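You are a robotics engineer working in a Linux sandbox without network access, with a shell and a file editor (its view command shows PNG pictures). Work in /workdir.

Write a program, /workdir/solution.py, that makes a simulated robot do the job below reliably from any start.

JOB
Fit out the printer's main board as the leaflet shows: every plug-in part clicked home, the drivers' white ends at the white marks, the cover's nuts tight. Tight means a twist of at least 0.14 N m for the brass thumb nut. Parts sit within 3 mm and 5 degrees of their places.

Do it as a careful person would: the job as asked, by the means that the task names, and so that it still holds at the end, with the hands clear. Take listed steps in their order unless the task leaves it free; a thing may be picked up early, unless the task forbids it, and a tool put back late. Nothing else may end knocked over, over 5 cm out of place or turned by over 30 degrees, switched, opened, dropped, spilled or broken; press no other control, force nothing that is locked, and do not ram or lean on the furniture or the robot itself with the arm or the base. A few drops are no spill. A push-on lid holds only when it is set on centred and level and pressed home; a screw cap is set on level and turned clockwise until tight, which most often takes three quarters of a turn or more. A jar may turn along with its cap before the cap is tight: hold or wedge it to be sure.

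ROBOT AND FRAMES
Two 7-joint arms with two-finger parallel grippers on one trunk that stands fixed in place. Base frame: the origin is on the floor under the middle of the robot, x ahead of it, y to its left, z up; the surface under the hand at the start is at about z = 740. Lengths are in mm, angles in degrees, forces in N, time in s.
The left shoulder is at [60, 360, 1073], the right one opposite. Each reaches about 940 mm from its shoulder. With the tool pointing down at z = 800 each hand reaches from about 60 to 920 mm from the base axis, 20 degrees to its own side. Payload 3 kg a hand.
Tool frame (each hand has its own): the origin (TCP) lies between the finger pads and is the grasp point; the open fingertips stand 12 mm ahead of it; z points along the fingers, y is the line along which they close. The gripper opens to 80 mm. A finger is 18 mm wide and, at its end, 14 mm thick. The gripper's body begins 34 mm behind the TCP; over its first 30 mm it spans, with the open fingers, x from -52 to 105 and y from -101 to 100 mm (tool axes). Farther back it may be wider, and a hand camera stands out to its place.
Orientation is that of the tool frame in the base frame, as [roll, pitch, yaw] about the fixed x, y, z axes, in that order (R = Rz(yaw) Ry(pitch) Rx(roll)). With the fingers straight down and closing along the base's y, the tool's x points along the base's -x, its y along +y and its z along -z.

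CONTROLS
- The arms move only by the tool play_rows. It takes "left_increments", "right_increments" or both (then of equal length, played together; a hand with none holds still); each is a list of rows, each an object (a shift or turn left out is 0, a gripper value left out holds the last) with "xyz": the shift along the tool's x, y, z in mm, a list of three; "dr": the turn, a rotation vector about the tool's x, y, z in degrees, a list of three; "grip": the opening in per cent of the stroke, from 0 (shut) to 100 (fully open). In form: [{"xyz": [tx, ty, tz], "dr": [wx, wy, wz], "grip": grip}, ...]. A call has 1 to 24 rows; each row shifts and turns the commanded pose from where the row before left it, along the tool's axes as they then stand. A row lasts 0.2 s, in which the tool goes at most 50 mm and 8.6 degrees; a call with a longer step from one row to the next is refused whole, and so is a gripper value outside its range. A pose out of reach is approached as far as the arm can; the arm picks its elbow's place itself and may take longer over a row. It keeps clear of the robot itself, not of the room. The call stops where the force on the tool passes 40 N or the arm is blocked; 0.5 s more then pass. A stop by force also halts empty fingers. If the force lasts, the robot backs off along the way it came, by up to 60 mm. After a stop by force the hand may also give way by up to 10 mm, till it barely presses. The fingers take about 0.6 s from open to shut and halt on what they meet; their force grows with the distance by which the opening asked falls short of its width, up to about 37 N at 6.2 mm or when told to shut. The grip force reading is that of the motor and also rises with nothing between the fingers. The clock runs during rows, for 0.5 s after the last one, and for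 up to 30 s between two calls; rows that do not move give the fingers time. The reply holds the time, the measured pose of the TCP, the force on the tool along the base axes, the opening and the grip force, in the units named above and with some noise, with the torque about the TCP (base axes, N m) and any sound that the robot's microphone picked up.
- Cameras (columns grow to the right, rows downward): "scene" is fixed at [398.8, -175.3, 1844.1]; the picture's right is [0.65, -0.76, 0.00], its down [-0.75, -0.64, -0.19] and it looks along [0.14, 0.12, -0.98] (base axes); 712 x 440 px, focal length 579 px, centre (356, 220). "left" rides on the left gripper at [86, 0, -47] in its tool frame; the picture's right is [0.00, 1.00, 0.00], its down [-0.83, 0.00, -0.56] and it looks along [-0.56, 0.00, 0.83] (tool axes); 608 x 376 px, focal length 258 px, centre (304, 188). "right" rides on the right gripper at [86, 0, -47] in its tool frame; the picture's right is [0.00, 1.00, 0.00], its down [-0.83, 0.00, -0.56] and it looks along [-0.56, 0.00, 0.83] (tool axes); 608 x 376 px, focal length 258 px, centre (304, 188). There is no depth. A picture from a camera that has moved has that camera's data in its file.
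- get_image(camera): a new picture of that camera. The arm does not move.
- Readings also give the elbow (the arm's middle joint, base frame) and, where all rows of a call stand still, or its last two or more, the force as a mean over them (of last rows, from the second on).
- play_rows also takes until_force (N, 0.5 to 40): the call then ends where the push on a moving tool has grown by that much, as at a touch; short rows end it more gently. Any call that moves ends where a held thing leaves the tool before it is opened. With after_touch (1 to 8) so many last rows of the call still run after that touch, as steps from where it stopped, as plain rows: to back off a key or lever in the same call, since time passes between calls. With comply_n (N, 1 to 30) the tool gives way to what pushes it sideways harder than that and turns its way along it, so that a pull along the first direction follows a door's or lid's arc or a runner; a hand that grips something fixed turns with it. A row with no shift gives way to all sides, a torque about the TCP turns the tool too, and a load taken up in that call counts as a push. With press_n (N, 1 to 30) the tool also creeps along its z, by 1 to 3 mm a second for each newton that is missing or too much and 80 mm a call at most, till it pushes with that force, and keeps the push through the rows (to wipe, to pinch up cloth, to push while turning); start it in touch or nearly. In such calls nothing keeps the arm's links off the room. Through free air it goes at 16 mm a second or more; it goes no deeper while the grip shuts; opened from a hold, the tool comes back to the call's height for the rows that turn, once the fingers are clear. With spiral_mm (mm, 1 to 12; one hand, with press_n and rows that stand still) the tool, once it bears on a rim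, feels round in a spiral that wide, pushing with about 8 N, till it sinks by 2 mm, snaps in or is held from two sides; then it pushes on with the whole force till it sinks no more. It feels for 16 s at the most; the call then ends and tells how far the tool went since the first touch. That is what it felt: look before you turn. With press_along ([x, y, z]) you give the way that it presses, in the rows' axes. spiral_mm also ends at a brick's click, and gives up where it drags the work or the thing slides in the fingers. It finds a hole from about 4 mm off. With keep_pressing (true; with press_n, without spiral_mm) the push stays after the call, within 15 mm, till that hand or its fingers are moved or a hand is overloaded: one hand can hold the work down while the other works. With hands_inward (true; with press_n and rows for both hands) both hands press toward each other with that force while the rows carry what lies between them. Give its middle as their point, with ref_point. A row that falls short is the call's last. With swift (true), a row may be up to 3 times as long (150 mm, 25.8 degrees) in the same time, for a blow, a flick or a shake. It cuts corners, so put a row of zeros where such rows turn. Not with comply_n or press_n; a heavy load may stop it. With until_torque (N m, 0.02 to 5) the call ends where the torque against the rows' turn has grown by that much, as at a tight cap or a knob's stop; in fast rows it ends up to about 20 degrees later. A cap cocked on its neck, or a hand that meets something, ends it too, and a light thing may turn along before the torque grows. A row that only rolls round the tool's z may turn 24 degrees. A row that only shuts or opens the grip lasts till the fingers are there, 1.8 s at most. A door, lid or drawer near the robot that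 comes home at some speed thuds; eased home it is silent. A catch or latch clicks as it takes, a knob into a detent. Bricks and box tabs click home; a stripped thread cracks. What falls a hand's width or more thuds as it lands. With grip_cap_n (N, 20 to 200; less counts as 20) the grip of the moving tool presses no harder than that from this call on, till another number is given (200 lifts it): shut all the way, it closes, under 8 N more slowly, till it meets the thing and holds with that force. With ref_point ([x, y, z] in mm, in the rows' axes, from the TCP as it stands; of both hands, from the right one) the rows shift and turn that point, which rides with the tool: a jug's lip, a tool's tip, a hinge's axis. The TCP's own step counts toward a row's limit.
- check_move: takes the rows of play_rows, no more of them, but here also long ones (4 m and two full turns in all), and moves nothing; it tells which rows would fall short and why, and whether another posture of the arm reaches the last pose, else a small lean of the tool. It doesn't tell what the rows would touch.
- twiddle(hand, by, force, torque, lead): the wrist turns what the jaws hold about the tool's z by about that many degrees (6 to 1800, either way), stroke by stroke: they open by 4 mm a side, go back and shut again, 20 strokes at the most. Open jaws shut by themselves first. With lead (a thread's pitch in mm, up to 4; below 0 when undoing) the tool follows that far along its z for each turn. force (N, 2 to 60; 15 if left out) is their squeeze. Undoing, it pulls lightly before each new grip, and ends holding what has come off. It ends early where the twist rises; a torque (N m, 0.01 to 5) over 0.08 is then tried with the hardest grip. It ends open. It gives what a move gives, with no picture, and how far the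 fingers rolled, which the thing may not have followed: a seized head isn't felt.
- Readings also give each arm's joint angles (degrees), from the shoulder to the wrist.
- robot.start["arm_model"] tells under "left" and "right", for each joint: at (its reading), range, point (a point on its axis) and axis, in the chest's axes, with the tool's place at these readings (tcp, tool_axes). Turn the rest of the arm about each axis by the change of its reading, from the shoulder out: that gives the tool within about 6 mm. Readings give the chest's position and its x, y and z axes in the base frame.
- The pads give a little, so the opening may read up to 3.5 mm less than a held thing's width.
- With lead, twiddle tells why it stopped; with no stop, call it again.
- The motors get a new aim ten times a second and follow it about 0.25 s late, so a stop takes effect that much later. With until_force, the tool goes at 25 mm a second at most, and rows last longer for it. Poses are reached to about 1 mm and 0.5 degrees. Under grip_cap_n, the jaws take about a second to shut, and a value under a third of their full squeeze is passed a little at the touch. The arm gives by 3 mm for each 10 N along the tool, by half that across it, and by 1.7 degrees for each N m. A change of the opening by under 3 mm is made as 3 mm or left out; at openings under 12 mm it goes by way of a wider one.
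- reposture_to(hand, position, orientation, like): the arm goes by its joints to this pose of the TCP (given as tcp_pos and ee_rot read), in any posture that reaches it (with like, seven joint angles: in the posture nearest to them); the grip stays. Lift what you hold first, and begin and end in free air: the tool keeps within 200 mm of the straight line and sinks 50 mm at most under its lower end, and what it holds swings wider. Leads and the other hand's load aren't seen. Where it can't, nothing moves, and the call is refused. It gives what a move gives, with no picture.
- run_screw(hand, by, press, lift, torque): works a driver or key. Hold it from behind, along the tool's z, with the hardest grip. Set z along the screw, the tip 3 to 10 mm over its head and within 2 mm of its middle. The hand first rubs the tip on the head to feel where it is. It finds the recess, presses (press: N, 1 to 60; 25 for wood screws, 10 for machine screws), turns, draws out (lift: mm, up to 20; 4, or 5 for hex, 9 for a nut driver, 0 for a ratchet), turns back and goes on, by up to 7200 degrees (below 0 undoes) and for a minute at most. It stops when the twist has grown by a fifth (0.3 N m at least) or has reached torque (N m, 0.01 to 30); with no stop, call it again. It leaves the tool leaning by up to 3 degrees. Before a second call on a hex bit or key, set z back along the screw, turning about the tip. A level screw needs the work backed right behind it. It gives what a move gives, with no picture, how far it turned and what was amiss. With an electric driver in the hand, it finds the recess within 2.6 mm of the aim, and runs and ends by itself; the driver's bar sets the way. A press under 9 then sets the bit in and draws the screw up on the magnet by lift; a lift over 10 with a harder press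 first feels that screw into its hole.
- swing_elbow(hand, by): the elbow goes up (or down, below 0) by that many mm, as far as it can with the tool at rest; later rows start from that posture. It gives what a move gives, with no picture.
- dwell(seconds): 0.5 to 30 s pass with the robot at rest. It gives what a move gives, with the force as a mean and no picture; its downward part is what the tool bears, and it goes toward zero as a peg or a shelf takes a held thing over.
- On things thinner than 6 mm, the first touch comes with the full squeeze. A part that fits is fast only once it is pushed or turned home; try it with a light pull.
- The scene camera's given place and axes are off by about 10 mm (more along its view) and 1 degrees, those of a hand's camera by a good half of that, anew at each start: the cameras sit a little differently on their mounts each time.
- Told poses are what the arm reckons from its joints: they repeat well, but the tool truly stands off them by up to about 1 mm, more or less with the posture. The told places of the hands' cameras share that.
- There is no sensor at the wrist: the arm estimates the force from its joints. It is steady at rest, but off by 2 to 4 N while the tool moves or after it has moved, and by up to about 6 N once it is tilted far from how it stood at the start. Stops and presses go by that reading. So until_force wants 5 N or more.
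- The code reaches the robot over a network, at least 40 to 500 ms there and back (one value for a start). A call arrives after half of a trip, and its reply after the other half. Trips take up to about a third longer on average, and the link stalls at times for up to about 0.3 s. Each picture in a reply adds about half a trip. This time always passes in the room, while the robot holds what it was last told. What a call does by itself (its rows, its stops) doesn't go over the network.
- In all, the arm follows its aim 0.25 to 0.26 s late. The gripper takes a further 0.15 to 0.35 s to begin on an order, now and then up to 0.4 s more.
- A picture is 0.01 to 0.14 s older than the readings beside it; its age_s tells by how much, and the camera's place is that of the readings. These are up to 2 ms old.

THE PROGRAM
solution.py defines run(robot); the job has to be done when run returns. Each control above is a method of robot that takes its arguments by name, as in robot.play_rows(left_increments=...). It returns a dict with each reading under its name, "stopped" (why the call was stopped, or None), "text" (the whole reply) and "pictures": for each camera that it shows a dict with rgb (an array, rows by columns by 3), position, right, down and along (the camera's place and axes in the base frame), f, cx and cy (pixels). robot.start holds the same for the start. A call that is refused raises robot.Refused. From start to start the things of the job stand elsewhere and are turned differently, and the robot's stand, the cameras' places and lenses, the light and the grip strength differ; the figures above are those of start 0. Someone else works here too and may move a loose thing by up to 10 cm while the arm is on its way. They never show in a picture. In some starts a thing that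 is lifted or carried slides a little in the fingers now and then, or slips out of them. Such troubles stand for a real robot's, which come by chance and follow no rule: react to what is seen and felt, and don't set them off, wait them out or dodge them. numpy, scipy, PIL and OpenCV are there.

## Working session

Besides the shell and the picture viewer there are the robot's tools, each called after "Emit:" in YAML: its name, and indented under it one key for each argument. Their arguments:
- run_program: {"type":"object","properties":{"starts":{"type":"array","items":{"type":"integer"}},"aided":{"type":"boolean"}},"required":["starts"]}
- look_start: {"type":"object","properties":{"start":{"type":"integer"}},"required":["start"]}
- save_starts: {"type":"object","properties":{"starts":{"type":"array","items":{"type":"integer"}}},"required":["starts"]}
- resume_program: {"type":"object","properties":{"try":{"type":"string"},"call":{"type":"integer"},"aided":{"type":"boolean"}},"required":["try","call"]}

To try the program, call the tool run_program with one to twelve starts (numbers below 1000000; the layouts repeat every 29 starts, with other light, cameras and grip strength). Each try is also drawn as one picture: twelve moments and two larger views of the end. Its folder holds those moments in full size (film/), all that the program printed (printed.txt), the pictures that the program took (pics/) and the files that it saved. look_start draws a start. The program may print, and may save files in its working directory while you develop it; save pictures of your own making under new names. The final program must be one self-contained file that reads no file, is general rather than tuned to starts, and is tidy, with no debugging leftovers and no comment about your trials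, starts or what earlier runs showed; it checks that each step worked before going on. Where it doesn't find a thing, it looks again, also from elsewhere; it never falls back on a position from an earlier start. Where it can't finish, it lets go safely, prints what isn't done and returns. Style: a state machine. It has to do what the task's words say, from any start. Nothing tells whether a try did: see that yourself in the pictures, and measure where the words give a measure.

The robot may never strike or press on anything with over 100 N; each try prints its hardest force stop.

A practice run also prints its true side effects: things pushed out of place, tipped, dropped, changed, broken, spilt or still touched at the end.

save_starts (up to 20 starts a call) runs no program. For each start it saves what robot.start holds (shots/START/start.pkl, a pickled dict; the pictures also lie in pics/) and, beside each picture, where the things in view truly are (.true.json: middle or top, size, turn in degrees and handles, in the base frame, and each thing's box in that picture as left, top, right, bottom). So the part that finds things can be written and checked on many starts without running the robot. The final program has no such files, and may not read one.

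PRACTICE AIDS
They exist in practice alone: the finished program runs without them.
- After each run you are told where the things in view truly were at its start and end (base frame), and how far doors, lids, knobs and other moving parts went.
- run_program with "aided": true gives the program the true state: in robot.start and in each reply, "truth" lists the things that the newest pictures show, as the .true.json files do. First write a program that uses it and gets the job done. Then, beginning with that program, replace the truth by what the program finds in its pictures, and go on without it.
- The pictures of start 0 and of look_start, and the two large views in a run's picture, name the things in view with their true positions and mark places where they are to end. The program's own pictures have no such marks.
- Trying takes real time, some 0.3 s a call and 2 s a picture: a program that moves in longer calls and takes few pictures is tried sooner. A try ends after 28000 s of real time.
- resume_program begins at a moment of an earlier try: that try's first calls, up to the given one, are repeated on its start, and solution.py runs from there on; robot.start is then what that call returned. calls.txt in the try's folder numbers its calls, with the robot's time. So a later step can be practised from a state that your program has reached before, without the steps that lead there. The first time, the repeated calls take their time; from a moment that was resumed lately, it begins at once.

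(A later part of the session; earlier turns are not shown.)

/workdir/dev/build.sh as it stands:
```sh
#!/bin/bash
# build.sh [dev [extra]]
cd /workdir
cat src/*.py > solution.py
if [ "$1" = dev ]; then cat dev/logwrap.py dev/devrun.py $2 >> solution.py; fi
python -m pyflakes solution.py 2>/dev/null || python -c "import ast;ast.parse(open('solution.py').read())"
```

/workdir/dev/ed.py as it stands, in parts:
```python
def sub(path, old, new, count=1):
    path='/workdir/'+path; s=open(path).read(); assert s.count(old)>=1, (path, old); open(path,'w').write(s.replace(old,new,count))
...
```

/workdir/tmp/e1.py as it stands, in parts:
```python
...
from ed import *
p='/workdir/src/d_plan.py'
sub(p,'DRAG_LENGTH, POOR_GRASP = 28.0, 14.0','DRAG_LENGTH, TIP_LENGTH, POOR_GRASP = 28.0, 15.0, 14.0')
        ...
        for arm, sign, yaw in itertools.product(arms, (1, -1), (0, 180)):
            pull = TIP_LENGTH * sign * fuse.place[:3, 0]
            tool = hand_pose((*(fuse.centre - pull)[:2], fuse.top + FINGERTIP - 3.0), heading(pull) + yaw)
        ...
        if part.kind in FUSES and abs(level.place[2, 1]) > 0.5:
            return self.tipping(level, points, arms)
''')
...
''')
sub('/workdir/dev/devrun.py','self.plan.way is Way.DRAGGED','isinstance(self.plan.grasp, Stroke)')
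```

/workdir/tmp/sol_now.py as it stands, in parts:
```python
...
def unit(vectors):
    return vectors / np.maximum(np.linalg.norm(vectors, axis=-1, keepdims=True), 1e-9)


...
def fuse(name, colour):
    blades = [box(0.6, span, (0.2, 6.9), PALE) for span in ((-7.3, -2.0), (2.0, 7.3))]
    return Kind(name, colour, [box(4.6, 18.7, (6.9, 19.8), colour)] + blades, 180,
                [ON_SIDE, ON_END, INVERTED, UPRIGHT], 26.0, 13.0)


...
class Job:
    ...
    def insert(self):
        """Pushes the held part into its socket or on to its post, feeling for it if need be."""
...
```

```bash
cd /workdir && sed -i "s#'/workdir/src/#'src/#; s#'/workdir/dev/devrun.py'#'dev/devrun.py'#" tmp/e1.py && python tmp/e1.py && sed -n 140,200p src/b3_scene.py && python dev/tr.py 047_start207 630 700 | cut -c1-200 | head -40; awk 'length>120' src/*.py
```

```text
        return apply(self.place, self.kind.shape.corners)[:, 2].max()

    @property
    def upright(self):
        return self.place[2, 2] > 0.8

    @property
    def credible(self):
        """Whether its colours, or else its edges, show that it is there."""
        return self.share > 0.3 and self.fit > 0.2 or self.share > 0.1 and self.fit > 0.55

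    @property
    def certain(self):
        """Whether colours and edges leave no doubt about its pose."""
        return self.share > 0.75 and self.fit > 0.55

    def lies_like(self, other):
        """Whether another part of the kind has about the same pose."""
        cosines = np.diag(inverse(self.place) @ other.place)[:3]
        along = abs(cosines[2]) if self.kind is SLEEVE else cosines[2]
        across = {0: 1.0, 180: abs(cosines[0]), 360: cosines[0]}[self.kind.period]
        return min(along, across) > 0.94 and np.linalg.norm(self.centre - other.centre) < 4.0

    def moved(self, change):
        """The part shifted by a pose's position and turned by its rotation about its own middle."""
        return Part(self.kind, shift(*self.centre) @ change @ shift(*-self.centre) @ self.place)

    def levelled(self):
        """The part turned on to its nearest face, and the angle of that turn."""
        if self.kind.period or abs(self.place[2, 2]) > 0.7:
            axis = np.argmax(abs(self.place[2, :3]))
            upward = self.place[:3, axis] * np.sign(self.place[2, axis])
        else:
            upward = unit(UP - self.place[2, 2] * self.place[:3, 2])
        lean = np.degrees(np.arccos(min(upward[2], 1.0)))
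        return self.moved(turn(*lean * unit(np.cross(upward, UP)))), lean

    def on_floor(self, floor):
        """The part as it comes to rest at a height."""
        level = self.levelled()[0]
        return level.moved(shift(z=floor - level.bottom))

    def stances(self):
        """The poses that the part cannot be told apart in. Lying, a round part has its y level."""
        if self.kind.period:
            return [self.place @ turn(z=angle) for angle in range(0, 360, self.kind.period)]
        if abs(self.place[2, 2]) > 0.7:
            return [self.place @ turn(z=angle) for angle in range(0, 360, 15)]
        place = self.place @ turn(z=heading(self.place[2]))
        ends = [place] + [place @ shift(z=self.kind.size[2]) @ turn(x=180)] * (self.kind is SLEEVE)
        return [end @ turn(z=angle) for end in ends for angle in (0, 180)]


def resting(kind, rotation, point):
    """The pose of a part that is turned in a given way and rests on a point."""
    place = rotation @ shift(*-kind.middle)
    return shift(*point) @ shift(z=-apply(place, kind.shape.corners)[:, 2].min()) @ place


def guesses(kinds, views, point, all_rests):
    """Poses of parts resting near a point, the one that suits the colours best first."""
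632 l look>CHOOSE red fuse [551.8 27.8 749.4] y-179 t90 s0.68 f0.78
636 l pick>SET_DOWN gap 4.8 held [1.1 0. 5.3] p90.1 s1.00 f0.00
644 l set_down>CHOOSE
648 r choose>LOOK red fuse [466. -20. 749.] ASIDE o12 p-0 c2
651 r look>CHOOSE red fuse [479.1 -19.2 748.5] y177 t90 s0.70 f0.87
655 r pick>SET_DOWN gap 5.0 held [9.9 0. 5.7] p-89.8 s1.00 f0.00
664 r set_down>CHOOSE
668 r choose>LOOK red fuse [476. -20. 749.] ASIDE o12 p-0 c2
668 r look>CHOOSE red fuse [491.2 -18.6 748.5] y180 t90 s0.78 f0.78
673 r pick>SET_DOWN gap 4.8 held [10.1 0. 5. ] p-90.1 s1.00 f0.00
681 r set_down>CHOOSE
685 r choose>LOOK red fuse [476. -20. 749.] ASIDE o12 p-0 c2
685 r look>CHOOSE red fuse [490.6 -19.5 748.5] y179 t90 s0.74 f0.78
689 r pick>SET_DOWN gap 4.8 held [9.8 0. 5.4] p-89.9 s1.00 f0.00
695 r set_down>CHOOSE
699 r choose>LOOK red fuse [476. -20. 749.] ASIDE o12 p-0 c2
699 r look>CHOOSE red fuse [490. -19.9 748.5] y180 t90 s0.81 f0.77
```

```bash
cd /workdir && python dev/mkresume.py 047_start207 648 until="red fuse" && tail -c 200 solution.py
```

```text
ZmZmZmZljApjaGVzdCBheGVzlF2UKF2UKEc/8AAAAAAAAEcAAAAAAAAAAEcAAAAAAAAAAGVdlChHAAAAAAAAAABHP/AAAAAAAABHAAAAAAAAAABlXZQoRwAAAAAAAAAARwAAAAAAAAAARz/wAAAAAAAAZWV1dYaULg=='
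_UNTIL = 'red fuse'
_PRESS = None
```

Emit:
resume_program:
  try: "047_start207"
  call: 648
  aided: true

```text
start 207: the program ran to its end; ended at 1540 s after 127 calls; force stops 0; side effects: none; picture: runs/048_start207/film.png
truly, at the start (base frame, mm): spacer sleeve middle [539.0, 184.0, 760.0], turned 14.0 degrees; spacer sleeve middle [469.0, 363.0, 760.0], turned -173.0 degrees; spacer sleeve middle [604.0, 358.0, 760.0], turned 26.0 degrees; spacer sleeve middle [783.0, 409.0, 760.0], turned 5.0 degrees; fan cover middle [700.0, -298.0, 752.0], turned -102.0 degrees; motor driver middle [616.0, 259.0, 751.0], turned -118.0 degrees; motor driver middle [523.0, 321.0, 751.0], turned -84.0 degrees; motor driver middle [510.0, 267.0, 751.0], turned 110.0 degrees; motor driver middle [537.0, 120.0, 751.0], turned 117.0 degrees; motor driver middle [570.0, 233.0, 751.0], turned -95.0 degrees; terminal block middle [581.0, 14.0, 751.0], turned 155.0 degrees; red fuse middle [786.0, -2.0, 743.0], turned -13.0 degrees; blue fuse middle [886.0, 341.0, 743.0], turned -128.0 degrees; yellow relay middle [772.0, -110.0, 753.0], turned -34.0 degrees; brass thumb nut middle [689.0, 353.0, 748.0], turned 172.0 degrees; brass thumb nut middle [492.0, 172.0, 748.0], turned -129.0 degrees
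truly, at the end (base frame, mm): spacer sleeve middle [539.0, 184.0, 760.0], turned 14.0 degrees; spacer sleeve middle [469.0, 363.0, 760.0], turned -173.0 degrees; spacer sleeve middle [604.0, 358.0, 760.0], turned 26.0 degrees; spacer sleeve middle [783.0, 409.0, 760.0], turned 5.0 degrees; fan cover middle [700.0, -298.0, 752.0], turned -102.0 degrees; motor driver middle [700.0, 30.0, 767.0], turned -90.0 degrees; motor driver middle [700.0, 58.0, 767.0], turned -90.0 degrees; motor driver middle [700.0, -26.0, 767.0], turned -90.0 degrees; motor driver middle [700.0, 2.0, 767.0], turned -90.0 degrees; motor driver middle [700.0, 86.0, 767.0], turned -90.0 degrees; terminal block middle [581.0, 14.0, 751.0], turned 155.0 degrees; terminal block middle [428.0, -266.0, 751.0], turned 32.0 degrees; red fuse middle [469.0, -19.0, 749.0], turned 88.0 degrees; blue fuse middle [652.0, 8.0, 765.0], turned 90.0 degrees; yellow relay middle [652.0, -20.0, 769.0], turned 90.0 degrees; brass thumb nut middle [689.0, 353.0, 748.0], turned 172.0 degrees
Not done: 1 x red fuse
Not done: 2 x terminal block
Not done: 4 x sleeve
Not done: 1 x cover
Not done: 4 x nut
```

```bash
cd /workdir && cut -c1-220 runs/048_start207/trace.txt | head -70
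```

```text
   0 t1303 c 0.0 l   8 choose>LOOK red fuse [466. -20. 749.] DRAG [  0. -15.   0.]
   0 t1309 c 1.5 l  18 look>CHOOSE red fuse [480.1 -19.2 749.4] y179 t90 s0.64 f0.81
   4 t1309 c 0.0 l  18 choose>LOOK red fuse [467. -19. 749.] DRAG [ -0. -15.   0.]
   4 t1316 c 0.7 l  26 look>CHOOSE red fuse [479.8 -19.2 749.4] y178 t90 s0.78 f0.75
   8 t1316 c 0.0 l  26 choose>LOOK red fuse [466. -19. 749.] DRAG [ -0. -15.  -0.]
   8 t1324 c 1.0 l   4 look>CHOOSE red fuse [480.1 -19.5 749.5] y178 t90 s0.78 f0.76
  12 t1324 c 0.0 l   4 choose>LOOK red fuse [467. -19. 749.] DRAG [ -1. -15.   0.]
  12 t1331 c 0.9 l  22 look>CHOOSE red fuse [480.  -19.6 749.4] y178 t90 s0.81 f0.66
  16 t1331 c 0.0 l  22 choose>LOOK red fuse [467. -19. 749.] DRAG [ -0. -15.  -0.]
  16 t1338 c 1.2 l   8 look>CHOOSE red fuse [480.3 -19.1 749.4] y179 t90 s0.84 f0.79
  20 t1338 c 0.0 l   8 choose>LOOK red fuse [467. -19. 749.] DRAG [ -0. -15.  -0.]
  20 t1346 c 0.5 l  29 look>CHOOSE red fuse [479.6 -19.  749.4] y179 t90 s0.81 f0.73
  24 t1346 c 0.0 l  29 choose>LOOK red fuse [466. -19. 749.] DRAG [ -0. -15.   0.]
  24 t1356 c 1.0 l  -5 look>CHOOSE red fuse [480.1 -19.1 749.4] y178 t90 s0.77 f0.85
  29 t1356 c 0.0 l  -5 choose>LOOK red fuse [467. -19. 749.] DRAG [ -1. -15.  -0.]
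  29 t1364 c 1.4 l  12 look>CHOOSE red fuse [480.1 -19.4 749.4] y179 t90 s0.63 f0.81
  33 t1364 c 0.0 l  12 choose>LOOK red fuse [467. -19. 749.] DRAG [ -0. -15.  -0.]
  33 t1370 c 1.1 l  21 look>CHOOSE red fuse [479.6 -19.1 749.4] y178 t90 s0.75 f0.78
  37 t1370 c 0.0 l  21 choose>LOOK red fuse [466. -19. 749.] DRAG [ -0. -15.   0.]
  37 t1379 c 1.1 l  -2 look>CHOOSE red fuse [480.1 -19.3 749.4] y177 t90 s0.84 f0.65
  41 t1379 c 0.0 l  -2 choose>LOOK red fuse [467. -18. 749.] DRAG [ -1. -15.   0.]
  41 t1386 c 1.1 l  17 look>CHOOSE red fuse [479.9 -19.4 749.4] y179 t90 s0.81 f0.69
  45 t1386 c 0.0 l  17 choose>LOOK red fuse [467. -19. 749.] DRAG [ -0. -15.  -0.]
  45 t1393 c 0.8 l   2 look>CHOOSE red fuse [480.2 -19.4 749.4] y179 t90 s0.84 f0.77
  49 t1393 c 0.0 l   2 choose>LOOK red fuse [467. -19. 749.] DRAG [ -0. -15.   0.]
  49 t1400 c 0.5 l  23 look>CHOOSE red fuse [479.7 -19.  749.4] y180 t90 s0.81 f0.70
  53 t1400 c 0.0 l  23 choose>LOOK red fuse [466. -19. 749.] DRAG [ -0. -15.  -0.]
  53 t1411 c 1.0 l -12 look>CHOOSE red fuse [480.  -19.3 749.5] y178 t90 s0.78 f0.80
  58 t1411 c 0.0 l -12 choose>LOOK red fuse [467. -19. 749.] DRAG [ -0. -15.  -0.]
  58 t1418 c 1.0 l   6 look>CHOOSE red fuse [480.1 -19.2 749.4] y180 t90 s0.64 f0.83
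  62 t1418 c 0.0 l   6 choose>LOOK red fuse [467. -19. 749.] DRAG [ -0. -15.  -0.]
  62 t1424 c 0.7 l  14 look>CHOOSE red fuse [479.8 -19.  749.4] y179 t90 s0.76 f0.75
  66 t1424 c 0.0 l  14 choose>LOOK red fuse [466. -19. 749.] DRAG [ -0. -15.  -0.]
  66 t1432 c 0.8 l -10 look>CHOOSE red fuse [479.8 -19.5 749.4] y177 t90 s0.81 f0.74
  70 t1432 c 0.0 l -10 choose>LOOK red fuse [466. -19. 749.] DRAG [ -1. -15.  -0.]
  70 t1439 c 1.1 l   8 look>CHOOSE red fuse [479.9 -19.7 749.4] y178 t90 s0.83 f0.67
  74 t1439 c 0.0 l   8 choose>LOOK red fuse [467. -19. 749.] DRAG [ -1. -15.  -0.]
  74 t1446 c 0.8 l  -4 look>CHOOSE red fuse [479.9 -19.4 749.4] y178 t90 s0.81 f0.82
  78 t1446 c 0.0 l  -4 choose>LOOK red fuse [467. -19. 749.] DRAG [ -0. -15.  -0.]
  78 t1454 c 0.6 l  16 look>CHOOSE red fuse [479.6 -19.2 749.5] y179 t90 s0.78 f0.79
  82 t1454 c 0.0 l  16 choose>LOOK red fuse [466. -19. 749.] DRAG [ -0. -15.  -0.]
  82 t1464 c 1.1 l -21 look>CHOOSE red fuse [480.  -19.4 749.4] y178 t90 s0.80 f0.84
  87 t1464 c 0.0 l -21 choose>LOOK red fuse [467. -19. 749.] DRAG [ -1. -15.   0.]
  87 t1471 c 1.6 l  -3 look>CHOOSE red fuse [480.  -19.3 749.4] y179 t90 s0.64 f0.82
  91 t1471 c 0.0 l  -3 choose>LOOK red fuse [467. -19. 749.] DRAG [ -0. -15.  -0.]
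  91 t1478 c 0.9 l   6 look>CHOOSE red fuse [479.5 -19.5 749.4] y179 t90 s0.76 f0.77
  95 t1478 c 0.0 l   6 choose>LOOK red fuse [466. -19. 749.] DRAG [ -0. -15.  -0.]
  95 t1486 c 1.1 l -18 look>CHOOSE red fuse [479.7 -19.3 749.4] y178 t90 s0.79 f0.72
  99 t1486 c 0.0 l -18 choose>LOOK red fuse [466. -19. 749.] DRAG [ -1. -15.   0.]
  99 t1494 c 0.9 l  -1 look>CHOOSE red fuse [479.7 -19.8 749.4] y178 t90 s0.81 f0.63
 103 t1494 c 0.0 l  -1 choose>LOOK red fuse [466. -19. 749.] DRAG [ -0. -15.  -0.]
 103 t1500 c 0.7 l -12 look>CHOOSE red fuse [480.2 -19.4 749.4] y178 t90 s0.84 f0.83
 107 t1500 c 0.0 l -12 choose>LOOK red fuse [467. -19. 749.] DRAG [ -0. -15.  -0.]
 107 t1508 c 0.7 l   7 look>CHOOSE red fuse [479.7 -19.1 749.4] y178 t90 s0.81 f0.80
 111 t1508 c 0.0 l   7 choose>LOOK red fuse [466. -19. 749.] DRAG [ -1. -15.  -0.]
 111 t1518 c 0.8 l -29 look>CHOOSE red fuse [480.1 -19.5 749.5] y178 t90 s0.78 f0.80
 116 t1518 c 0.0 l -29 choose>LOOK red fuse [467. -19. 749.] DRAG [ -0. -15.   0.]
 116 t1525 c 1.4 l -10 look>CHOOSE red fuse [480.  -19.5 749.4] y179 t90 s0.55 f0.81
 120 t1525 c 0.0 l -10 choose>LOOK red fuse [467. -19. 749.] DRAG [ -0. -15.  -0.]
 120 t1532 c 0.6 l  -2 look>CHOOSE red fuse [479.5 -19.1 749.4] y179 t90 s0.77 f0.73
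 124 t1532 c 0.0 l  -2 choose>FINISH red fuse [467. -19. 749.] DRAG [ -0. -15.  -0.]
 124 t1540 c 0.1 l  -1 finish>END 
```

```bash
cd /workdir && cat > tmp/e2.py <<'EOF'
import sys; sys.path.insert(0,'/workdir/dev')
from ed import *
p='src/d_plan.py'
sub(p,'return self.tipping(level, points, arms)','return self.tipping(part, points, arms)')
sub(p,'pull = TIP_LENGTH * sign * fuse.place[:3, 0]','pull = TIP_LENGTH * sign * unit(fuse.place[:3, 0] * (1, 1, 0))')
EOF
python tmp/e2.py && python dev/mkresume.py 047_start207 648 until="red fuse"
```

```text
(no output)
```

Emit:
resume_program:
  try: "047_start207"
  call: 648
  aided: true

```text
start 207: the program ran to its end; ended at 1385 s after 45 calls; force stops 0; side effects: none; picture: runs/049_start207/film.png
truly, at the start (base frame, mm): spacer sleeve middle [539.0, 184.0, 760.0], turned 14.0 degrees; spacer sleeve middle [469.0, 363.0, 760.0], turned -173.0 degrees; spacer sleeve middle [604.0, 358.0, 760.0], turned 26.0 degrees; spacer sleeve middle [783.0, 409.0, 760.0], turned 5.0 degrees; fan cover middle [700.0, -298.0, 752.0], turned -102.0 degrees; motor driver middle [616.0, 259.0, 751.0], turned -118.0 degrees; motor driver middle [523.0, 321.0, 751.0], turned -84.0 degrees; motor driver middle [510.0, 267.0, 751.0], turned 110.0 degrees; motor driver middle [537.0, 120.0, 751.0], turned 117.0 degrees; motor driver middle [570.0, 233.0, 751.0], turned -95.0 degrees; terminal block middle [581.0, 14.0, 751.0], turned 155.0 degrees; red fuse middle [786.0, -2.0, 743.0], turned -13.0 degrees; blue fuse middle [886.0, 341.0, 743.0], turned -128.0 degrees; yellow relay middle [772.0, -110.0, 753.0], turned -34.0 degrees; brass thumb nut middle [689.0, 353.0, 748.0], turned 172.0 degrees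; brass thumb nut middle [492.0, 172.0, 748.0], turned -129.0 degrees
truly, at the end (base frame, mm): spacer sleeve middle [539.0, 184.0, 760.0], turned 14.0 degrees; spacer sleeve middle [469.0, 363.0, 760.0], turned -173.0 degrees; spacer sleeve middle [604.0, 358.0, 760.0], turned 26.0 degrees; spacer sleeve middle [783.0, 409.0, 760.0], turned 5.0 degrees; fan cover middle [700.0, -298.0, 752.0], turned -102.0 degrees; motor driver middle [700.0, 30.0, 767.0], turned -90.0 degrees; motor driver middle [700.0, 58.0, 767.0], turned -90.0 degrees; motor driver middle [700.0, -26.0, 767.0], turned -90.0 degrees; motor driver middle [700.0, 2.0, 767.0], turned -90.0 degrees; motor driver middle [700.0, 86.0, 767.0], turned -90.0 degrees; terminal block middle [581.0, 14.0, 751.0], turned 155.0 degrees; terminal block middle [428.0, -266.0, 751.0], turned 32.0 degrees; red fuse middle [652.0, 27.0, 765.0], turned -90.0 degrees; blue fuse middle [652.0, 8.0, 765.0], turned 90.0 degrees; yellow relay middle [652.0, -20.0, 769.0], turned 90.0 degrees; brass thumb nut middle [689.0, 353.0, 748.0], turned 172.0 degrees
Not done: 2 x terminal block
Not done: 4 x sleeve
Not done: 1 x cover
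Not done: 4 x nut
```

```bash
cd /workdir && cut -c1-220 runs/049_start207/trace.txt | head -40
```

```text
   0 t1303 c 0.0 l   8 choose>LOOK red fuse [466. -20. 749.] DRAG [  0. -15.   0.]
   0 t1309 c 1.2 l  18 look>CHOOSE red fuse [480.  -19.4 749.4] y179 t90 s0.66 f0.82
   4 t1309 c 0.0 l  18 choose>DRAG red fuse [467. -19. 749.] DRAG [ 0. 15.  0.]
   4 t1323 c 0.0 l  24 drag>LOOK 
  10 t1327 c 0.7 l  31 look>CHOOSE red fuse [480.1  -3.8 742.4] y178 t90 s0.97 f0.84
  14 t1327 c 0.0 l  31 choose>PICK red fuse [467.  -3. 742.] TO_OTHER_HAND o12 p-0 c2
  14 t1340 c 0.1 l  38 pick>HAND_OVER gap 17.9 held [ 2.8  0.  10.5] p-90.3 s1.00 f0.00
         find_offered d [-0.1  0.1  0.7] rot [-1.1 -0.1  0. ] s0.70 f0.91
         find_offered d [-0.3  0.8 -0.2] rot [0.5 0.1 0. ] s0.71 f0.86
  21 t1372 c 0.3 r  12 hand_over>AIM gap 17.9 held [-0.4  0.  26.4] p-0.1 s1.00 f0.00
         41 play_rows {} [652.1, 26.7, 788.9] stopped in row 5 (right hand): the force on the tool changed by as much as was asked; the commanded pose now lies on the row's line, as far along as the tool got
  36 t1380 c 0.2 r -10 aim>INSERT gap 17.9 held [-0.4 -0.  26.7] p-0.1 s0.66 f0.73 seat [-28.  -3.] board [-0.2  0.7 -0. ]
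         42 play_rows {'press_n': 25.0} [652.2, 27.2, 780.9] heard: snap
  41 t1382 c 0.0 r  -9 insert>CHECK off [ 0.6  0.1 -0.7]
         find_fitted d [ 0.2 -0.1 -0.6] s0.73 f0.48
  42 t1385 c 0.1 r  -9 check>CHOOSE 
```

```bash
cd /workdir && cat src/b1_vision.py
```

```text
# ---------------------------------------------------------------------------------------------
# Shapes: things made of upright prisms, sampled on their faces and along their edges
# ---------------------------------------------------------------------------------------------

RED, ORANGE, YELLOW, GREEN, BLUE, PALE, DARK, DULL, GOLD, VIOLET, ANY, CLEAR = range(12)
Prism = namedtuple("Prism", "outline low high colour")


def box(x, y, z, colour):
    """A box from three ranges; a single number stands for a range of that size about zero."""
    x, y, z = (span if np.ndim(span) else (-span / 2, span / 2) for span in (x, y, z))
    return Prism(np.array([(x[0], y[0]), (x[1], y[0]), (x[1], y[1]), (x[0], y[1])], float), *z, colour)


def cylinder(diameter, z, colour, sides=20):
    angles = np.linspace(0, 2 * np.pi, sides, endpoint=False)
    return Prism(diameter / 2 * np.c_[np.cos(angles), np.sin(angles)], *z, colour)


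def moved(prisms, place):
    """The prisms at a place that leaves them upright."""
    return [Prism(prism.outline @ place[:2, :2].T + place[:2, 3], prism.low + place[2, 3], prism.high + place[2, 3],
                  prism.colour) for prism in prisms]


def spread(start, end, pitch):
    """Points in the middles of equal pieces of a line."""
    count = max(1, int(round(np.linalg.norm(np.subtract(end, start)) / pitch)))
    return np.linspace(start, end, 2 * count + 1)[1::2]


class Shape:
    def __init__(self, prisms, pitch=2.0):
        self.prisms = prisms
        planes, faces, edges, corners = [], [], [], []
        for prism in prisms:
            low, high = (np.c_[prism.outline, np.full(len(prism.outline), z)] for z in (prism.low, prism.high))
            sides = unit(np.cross(np.roll(low, -1, 0) - low, UP))
            if prism.colour != CLEAR:
                caps = [(0, 0, 1, -prism.high), (0, 0, -1, prism.low)]
                planes.append(np.r_[np.c_[sides, -np.sum(sides * low, 1)], caps])
            corners += [low, high]
            reach = prism.outline.min(0), prism.outline.max(0)
            mesh = max(pitch, min(reach[1] - reach[0]) / 16)
            grid = np.array([(x, y, 0) for x in spread(reach[0][0], reach[1][0], mesh)
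                             for y in spread(reach[0][1], reach[1][1], mesh)])
            cell = np.prod(reach[1] - reach[0]) / len(grid)
            grid = grid[(grid @ sides.T < np.sum(sides * low, 1)).all(1)]
            faces += [(grid + UP * prism.high, UP, cell, prism.colour),
                      (grid + UP * prism.low, -UP, cell, prism.colour)]
            for k, side in enumerate(sides):
                way = low[(k + 1) % len(low)] - low[k]
                along, upright = spread(0 * way, way, pitch), spread(low[k], high[k], pitch)
                wall = (along[:, None] + upright).reshape(-1, 3)
                faces.append((wall, side, np.linalg.norm(way) * (prism.high - prism.low) / len(wall), prism.colour))
                edges += [(high[k] + along, unit(way), side, UP), (upright, UP, side, sides[k - 1])]
                if prism.high - prism.low > 1.0:
                    edges.append((low[k] + along, unit(way), side, -UP))
        self.planes = np.concatenate(planes)
        self.first_planes = np.cumsum([0] + [len(group) for group in planes[:-1]])
        self.corners = np.concatenate(corners)
        self.faces, self.edges = self.table(faces), self.table(edges)
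        self.points = np.concatenate([self.corners, self.edges[0], self.faces[0]])

    @staticmethod
    def table(groups):
        counts = [len(group[0]) for group in groups]
        columns = list(zip(*groups))
        return [np.concatenate(columns[0])] + [np.repeat(np.array(column), counts, 0) for column in columns[1:]]

    @cached_property
    def skin(self):
        """The face points of a known colour that no other prism covers, with their normals, areas and colours."""
        points, normals, _, colours = self.faces
        heights = (points + 0.1 * normals) @ self.planes[:, :3].T + self.planes[:, 3]
        bare = (np.maximum.reduceat(heights, self.first_planes, 1) > 0).all(1) & (colours < ANY)
        return [column[bare] for column in self.faces]

    def open_to(self, points, eye):
        """Tells for points of the shape whether none of its prisms lies between them and an eye."""
        start = points @ self.planes[:, :3].T + self.planes[:, 3] + 0.05
        slope = self.planes[:, :3] @ eye + self.planes[:, 3] - start + 1e-9
        crossing = -start / slope
        enter = np.maximum.reduceat(np.where(slope < 0, crossing, 0), self.first_planes, 1)
        leave = np.minimum.reduceat(np.where(slope > 0, crossing, 1), self.first_planes, 1)
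        return ~(np.maximum(enter, 0) < leave).any(1)

    def faces_from(self, eye):
        """The face points that an eye sees, with the solid angle and the colour of each."""
        points, normals, areas, colours = self.faces
        sight = eye - points
        angles = areas * np.sum(normals * sight, 1) / np.linalg.norm(sight, axis=1) ** 3
        seen = np.flatnonzero((angles > 0) & (colours < ANY))
        seen = seen[self.open_to(points[seen] + 0.1 * normals[seen], eye)]
        return points[seen], angles[seen], colours[seen]

    def edges_from(self, eye):
        """The points and directions of the outlines and creases that an eye sees."""
        points, directions, one, other = self.edges
        front = [np.sum(normals * (eye - points), 1) > 0 for normals in (one, other)]
        crease = np.sum(one * other, 1) < 0.5
        seen = np.flatnonzero((front[0] != front[1]) | (front[0] & crease))
        seen = seen[self.open_to(points[seen], eye)]
        return points[seen], directions[seen]


# ---------------------------------------------------------------------------------------------
# Pictures
# ---------------------------------------------------------------------------------------------

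TABLE_TINT = np.array([0.80, 0.955, 1.0], np.float32)
# What a matching pixel of each colour counts, and what it costs to claim any pixel.
GAIN = np.array([200, 200, 200, 200, 200, 130, 100, 100, 130, 145], np.float32)
CLAIM = np.array([100, 100, 100, 100, 100, 50, 40, 40, 40, 20], np.float32)
# Corners of a finger's end and of its slanted root: x, y beyond the pad, z in the tool frame.
FINGER_END = list(itertools.product((-9.5, 9.5), (0.0, 14.5), (-6.0, 11.0)))
FINGER_ROOT = (list(itertools.product((-10.0, 10.0), (7.0, 17.0), (-5.0,)))
               + list(itertools.product((-11.0, 11.0), (14.0, 27.0), (-24.0, -34.0))))


def ramp(values, start, end):
    return np.clip((values - start) / (end - start), 0, 1)


class View:
    """A picture of a hand's camera, with the pose and opening that the hand had."""

    def __init__(self, arm, picture):
        self.arm, self.tool, self.gap = arm, arm.tool, arm.gap
        self.rgb = np.asarray(picture["rgb"], np.float32)
        self.size = np.array(self.rgb.shape[1::-1])
        self.focal, self.centre = picture["f"], np.array([picture["cx"], picture["cy"]]) - 0.5

    @cached_property
    def evidence(self):
        """What each pixel says for each colour: above zero for it, below zero against it."""
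        return ((GAIN * self.colour_shares() - CLAIM) * self.clear[..., None]).astype(np.int8)

    def copy(self):
        """The same view with evidence of its own."""
        twin = copy.copy(self)
        twin.evidence = self.evidence.copy()
        return twin

    @property
    def camera(self):
        return self.tool @ self.arm.mount

    def pixels(self, points, to_camera=None):
        points = apply(inverse(self.camera) if to_camera is None else to_camera, points)
        return self.focal * points[..., :2] / np.maximum(points[..., 2:], 1.0) + self.centre

    def cells(self, points, to_camera=None):
        """The rows and columns of points; those outside the picture fall on its border, which is masked."""
        pixels = np.clip(self.pixels(points, to_camera) + 0.5, 0, self.size - 1).astype(int)
        return pixels[..., 1], pixels[..., 0]

    @staticmethod
    def sample(image, pixels):
        """The image's values at pixel places, zero outside of it."""
        places = np.clip(pixels, -9, 9999).astype(np.float32)
        values = cv2.remap(image, places.reshape(len(places), -1, 2), None, cv2.INTER_LINEAR)
        return values.reshape(pixels.shape[:-1] + image.shape[2:])

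    def outline(self, mask, points, value):
        hull = cv2.convexHull(np.round(np.clip(self.pixels(points), -3000, 3000)).astype(np.int32))
        cv2.fillConvexPoly(mask, hull, value)

    def silhouette(self, prisms, place, rim):
        """A mask of the pixels that prisms cover, widened by a rim."""
        mask = np.zeros(self.rgb.shape[:2], np.uint8)
        for outline, low, high, colour in prisms:
            if colour != CLEAR:
                self.outline(mask, apply(place, [(x, y, z) for x, y in outline for z in (low, high)]), 1)
        return cv2.dilate(mask, np.ones((2 * rim + 1, 2 * rim + 1), np.uint8)) > 0

    def explain(self, prisms, place):
        """Takes the colours of a known thing out of the evidence for others."""
        for colour in {prism.colour for prism in prisms} - {ANY, CLEAR}:
            rim = 5 if colour == VIOLET else 1
            mask = self.silhouette([prism for prism in prisms if prism.colour == colour], place, rim)
            layer = self.evidence[..., colour]
            layer[mask] = np.minimum(layer[mask], 0)

    def cover_up(self, part):
        """Takes all that a known loose part shows out of the evidence for others."""
        mask = self.silhouette(part.kind.shape.prisms, part.place, 1)
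        self.evidence[mask] = np.minimum(self.evidence[mask], 0)
        self.explain([prism for prism in part.kind.shape.prisms if prism.colour == VIOLET], part.place)

    def tell_greens_apart(self, board):
        """Keeps of the green on the board what is yellower than the board itself. Its base and shade say nothing."""
        layer, mask = self.evidence[..., GREEN], self.silhouette(PLATES, board, 1)
        red, green, blue = cv2.GaussianBlur(self.rgb, (0, 0), 1.0)[mask].T
        chroma, greenish = np.c_[blue - red, green - blue], layer[mask] > 0
        if greenish.any():
            own = np.median(chroma[greenish], 0)
            yellower = ramp(chroma @ (-own[1], own[0]) / (own @ own), 0.13, 0.33)
            shaded = ramp(green / np.median(green[greenish]), 0.9, 0.75)
            trust = np.clip(yellower, 0.25 + 0.25 * shaded, 0.5 + 0.5 * self.silhouette(PLATES[:1], board, 0)[mask])
            layer[mask] = ((layer[mask] + CLAIM[GREEN]) * trust - CLAIM[GREEN]) * self.clear[mask]

    def without_fingers(self, tool, gap):
        """One where neither a finger of a hand nor the picture's border is."""
        mask = np.ones(self.rgb.shape[:2], np.float32)
        for sign, corners in itertools.product((-1, 1), (FINGER_END, FINGER_ROOT)):
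            self.outline(mask, apply(tool, np.add(corners, (0, gap / 2, 0)) * (1, sign, 1)), 0)
        return cv2.erode(mask, np.ones((5, 5), np.uint8), borderValue=0)

    @cached_property
    def clear(self):
        return self.without_fingers(self.tool, self.gap)

    def colour_shares(self):
        """How well each pixel fits each colour, after the table's tint has set the white balance."""
        smooth = cv2.GaussianBlur(self.rgb, (0, 0), 0.6)
        some = smooth[::4, ::4].reshape(-1, 3) + 1
        ratios = some[:, :2] / some[:, 2:]
        table = some[(abs(ratios - TABLE_TINT[:2]) < (0.2, 0.12)).all(1) & (ratios[:, 0] < 0.95 * ratios[:, 1])
                     & (some[:, 2] > 50)]
        if len(table) < 0.05 * len(some):
            table = np.median(some[:, 2]) * TABLE_TINT[None]
        tint = np.median(table / table[:, 2:], 0)
        red, green, blue = cv2.split(smooth * (TABLE_TINT / tint / np.percentile(table[:, 2], 65)).astype(np.float32))
        top, low = np.maximum(np.maximum(red, green), blue), np.minimum(green, blue)
        scale = np.maximum(top + 0.1, 0.45)
        warm = ramp((red - low) / scale, 0.14, 0.26) * ramp((red - green) / scale, -0.12, -0.03)
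        hue = (green - blue) / np.maximum(red - low, 0.01)
        past_red, past_orange = ramp(hue, 0.1, 0.22), ramp(hue, 0.48, 0.62)
        grey = ramp((np.maximum(green, blue) - red) / scale, 0.13, 0.06) * (1 - warm) * ramp(top, 0.35, 0.5)
        greenish = ramp((green - np.maximum(red, blue)) / scale, 0.03, 0.13)
        bluish = ramp((blue - np.maximum(1.05 * green, red)) / scale, 0.06, 0.15)
        violet = ramp(np.minimum((red - green) / scale + 0.04, (blue - green) / scale - 0.1), 0.0, 0.08)
        dark = ramp(top, 0.45, 0.28) * (1 - greenish)
        dull = np.minimum(dark + grey * ramp(top, 0.85, 0.65), 1)
        return cv2.merge([warm * (1 - past_red) * ramp(hue, -0.6, -0.3), warm * past_red * (1 - past_orange),
                          warm * past_orange, greenish, bluish, grey, dark, dull,
                          cv2.dilate(warm * past_orange, np.ones((3, 3))), cv2.dilate(violet, np.ones((5, 5)))])


# ---------------------------------------------------------------------------------------------
# Fitting shapes to pictures
# ---------------------------------------------------------------------------------------------

def agreement(shape, place, views, offsets=np.zeros((1, 3))):
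    """For shifted places of a shape: how many pixels speak for it, and how many could."""
    score, most = np.zeros(len(offsets)), np.full(len(offsets), 1e-6)
    for view in views:
        points, angles, colours = shape.faces_from(apply(inverse(place), view.camera[:3, 3]))
        rows, columns = view.cells(apply(place, points) + offsets[:, None])
        weights = view.clear[rows, columns] * angles * view.focal ** 2
        score += np.sum(weights * view.evidence[rows, columns, colours], 1)
        most += weights @ (GAIN - CLAIM)[colours]
    return score, most


def share_of(shape, place, views):
    """How well the colours suit a shape at a place, one at best."""
    score, most = agreement(shape, place, views)
    return score[0] / most[0]


def level_offsets(reach, step):
    steps = np.arange(-reach, reach + step / 2, step)
    return np.array([(x, y, 0.0) for x in steps for y in steps])


def best_place(shape, places, views, offsets):
    """The best of some places, each tried with all offsets: its score, its share and itself."""
    results = []
    for place in places:
        score, most = agreement(shape, place, views, offsets)
        best = score.argmax()
        results.append((score[best], score[best] / most[best], shift(*offsets[best]) @ place))
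    return max(results, key=lambda result: result[0])


def climb(shape, place, views, axes, steps):
    """Shifts a shape along some axes, in ever finer steps, to where it agrees best."""
    pattern = np.array(list(itertools.product((0, -1, 1), repeat=len(axes)))) @ axes
    for step in steps:
        place = best_place(shape, [place], views, step * pattern)[2]
    return place


def agreements(shape, turns, origins, views):
    """A quick measure of agreement for many poses at once, which leaves out what the shape hides of itself."""
    points, normals, areas, colours = shape.skin
    score = 0.0
    for view in views:
        to_camera = inverse(view.camera)
        axes, origin = (to_camera[:3, :3] @ turns).transpose(0, 2, 1), apply(to_camera, origins)[:, None]
        rows, columns = view.cells(points @ axes + origin, np.eye(4))
        facing = np.maximum(-(axes @ origin.transpose(0, 2, 1))[..., 0] @ normals.T, 0)
        score += (view.evidence[rows, columns, colours] * facing) @ areas / np.linalg.norm(origin[:, 0], axis=1) ** 3
    return score


def tumble(shape, views, point, colour, floor, least_upward=-1.0):
    """Poses of any turn that suit the colours round a point of one colour, by a random search; the best first."""
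    random = np.random.default_rng(0)
    points, _, _, colours = shape.skin
    middle = points.mean(0)
    turns = Rotation.from_quat(random.normal(size=(int(5000 / (1 - least_upward)), 4))).as_matrix()
    turns = turns[turns[:, 2, 2] >= least_upward]
    anchors = (random.choice(points[colours == colour], len(turns)) + points[colours == colour].mean(0)) / 2
    turns, centres = turns[:, None], (point + np.einsum("nij,nj->ni", turns, middle - anchors))[:, None]
    for count, size in ((120, 1.0), (100, 0.8), (70, 0.6), (50, 0.5), (40, 0.35), (30, 0.25), (24, 0.15), (24, 0.0)):
        origins = centres - turns @ middle
        bottoms = origins[..., 2] + (turns[..., 2, :] @ shape.corners.T).min(-1)
        sunk = np.maximum(floor - 1.0 - bottoms, 0)[..., None] * UP
        scores = agreements(shape, turns.reshape(-1, 3, 3), (origins + sunk).reshape(-1, 3), views)
        scores = scores.reshape(len(turns), -1)
        scores[turns[..., 2, 2] < least_upward] = -np.inf
        best = np.argsort(-scores.max(1))[:count]
        turns, centres = (values[best, scores.argmax(1)[best], None] for values in (turns, centres + sunk))
        steps = size * random.normal(size=(count, 1500 // count, 6)) * (np.arange(1500 // count) > 0)[:, None]
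        spins = Rotation.from_rotvec(16.0 * steps[..., 3:].reshape(-1, 3), degrees=True).as_matrix()
        turns, centres = spins.reshape(count, -1, 3, 3) @ turns, centres + 3.0 * steps[..., :3]
    return [pose(rotation, centre - rotation @ middle) for rotation, centre in zip(turns[:, 0], centres[:, 0])]


def turned(place, angle):
    """A place turned about the upright through its origin."""
    return pose(turn(z=angle)[:3, :3] @ place[:3, :3], place[:3, 3])


def find_edges(view, shape, to_camera, reach, clear):
    """Matches a shape's edges to the picture: points, normals, the lines found and their weights."""
    points, directions = shape.edges_from(inverse(to_camera)[:3, 3])
    pixels = view.pixels(points, to_camera)
    along = unit(view.pixels(points + 0.1 * directions, to_camera) - pixels)
    normals = along[:, ::-1] * (1, -1)
    steps = np.arange(-reach - 1.0, reach + 1.1, 0.5)
    probes = pixels[:, None] + normals[:, None] * steps[:, None]
    usable = (view.sample(clear, probes) > 0.99).all(1) if len(points) else np.zeros(0, bool)
    points, pixels, along, normals, probes = (item[usable] for item in (points, pixels, along, normals, probes))
    if not len(points):
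        return points, normals, np.zeros(0), np.zeros(0)
    profiles = sum(view.sample(view.rgb, probes + side * along[:, None]) for side in (-1, 0, 1)) / 3
    slopes = np.linalg.norm(profiles[:, 2:] - profiles[:, :-2], axis=2)
    slopes = (slopes[:, :-2] + 2 * slopes[:, 1:-1] + slopes[:, 2:]) / 4
    steps = steps[2:-2]
    peaks = (slopes[:, 1:-1] >= slopes[:, :-2]) & (slopes[:, 1:-1] > slopes[:, 2:])
    merit = peaks * np.sqrt(slopes[:, 1:-1]) * np.exp(-0.5 * (steps[1:-1] / (0.6 * reach)) ** 2)
    index, best = np.arange(len(points)), merit.argmax(1) + 1
    before, peak, after = (slopes[index, best + k] for k in (-1, 0, 1))
    found = steps[best] + np.clip(0.25 * (before - after) / np.minimum(before - 2 * peak + after, -1e-6), -0.5, 0.5)
    return points, normals, np.sum(pixels * normals, 1) + found, ramp(peak, 5.0, 25.0) * (merit.max(1) > 0)


def fit_edges(sightings, spreads, reaches=(4.0, 3.0, 2.0, 2.0), start=None):
    """Finds the values that lay shapes' edges on those of pictures.

    A sighting is a view, a shape, a function from the values to the shape's pose before the camera,
    and the mask of usable pixels. The spreads tell how far from zero each value may be expected.
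    Returns the values and the share of the edges that were met.
    """
    spreads = np.asarray(spreads, float)
    values = np.zeros(len(spreads)) if start is None else np.array(start, float)
    for reach in reaches:
        matches = [find_edges(view, shape, where(values), reach, clear) for view, shape, where, clear in sightings]
        strength = np.concatenate([match[3] for match in matches])

        def misses(guess):
            return np.concatenate([np.sum(view.pixels(points, where(guess)) * normals, 1) - lines
                                   for (view, _, where, _), (points, normals, lines, _) in zip(sightings, matches)])

        miss = misses(values)
        slopes = np.stack([(misses(values + step) - miss) / 0.01 for step in 0.01 * np.eye(len(values))], 1)
        change = np.zeros(len(values))
        for width in (reach, 0.5 * reach, 0.25 * reach, 0.25 * reach):
            weighted = slopes.T * strength / (1 + ((miss + slopes @ change) / width) ** 2) ** 2
            change = -np.linalg.solve(weighted @ slopes + np.diag(spreads ** -2),
                                      weighted @ miss + values / spreads ** 2)
        values = values + change
        miss = miss + slopes @ change
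    return values, float(np.sum(strength * (abs(miss) < 0.8)) / max(len(miss), 1))
```

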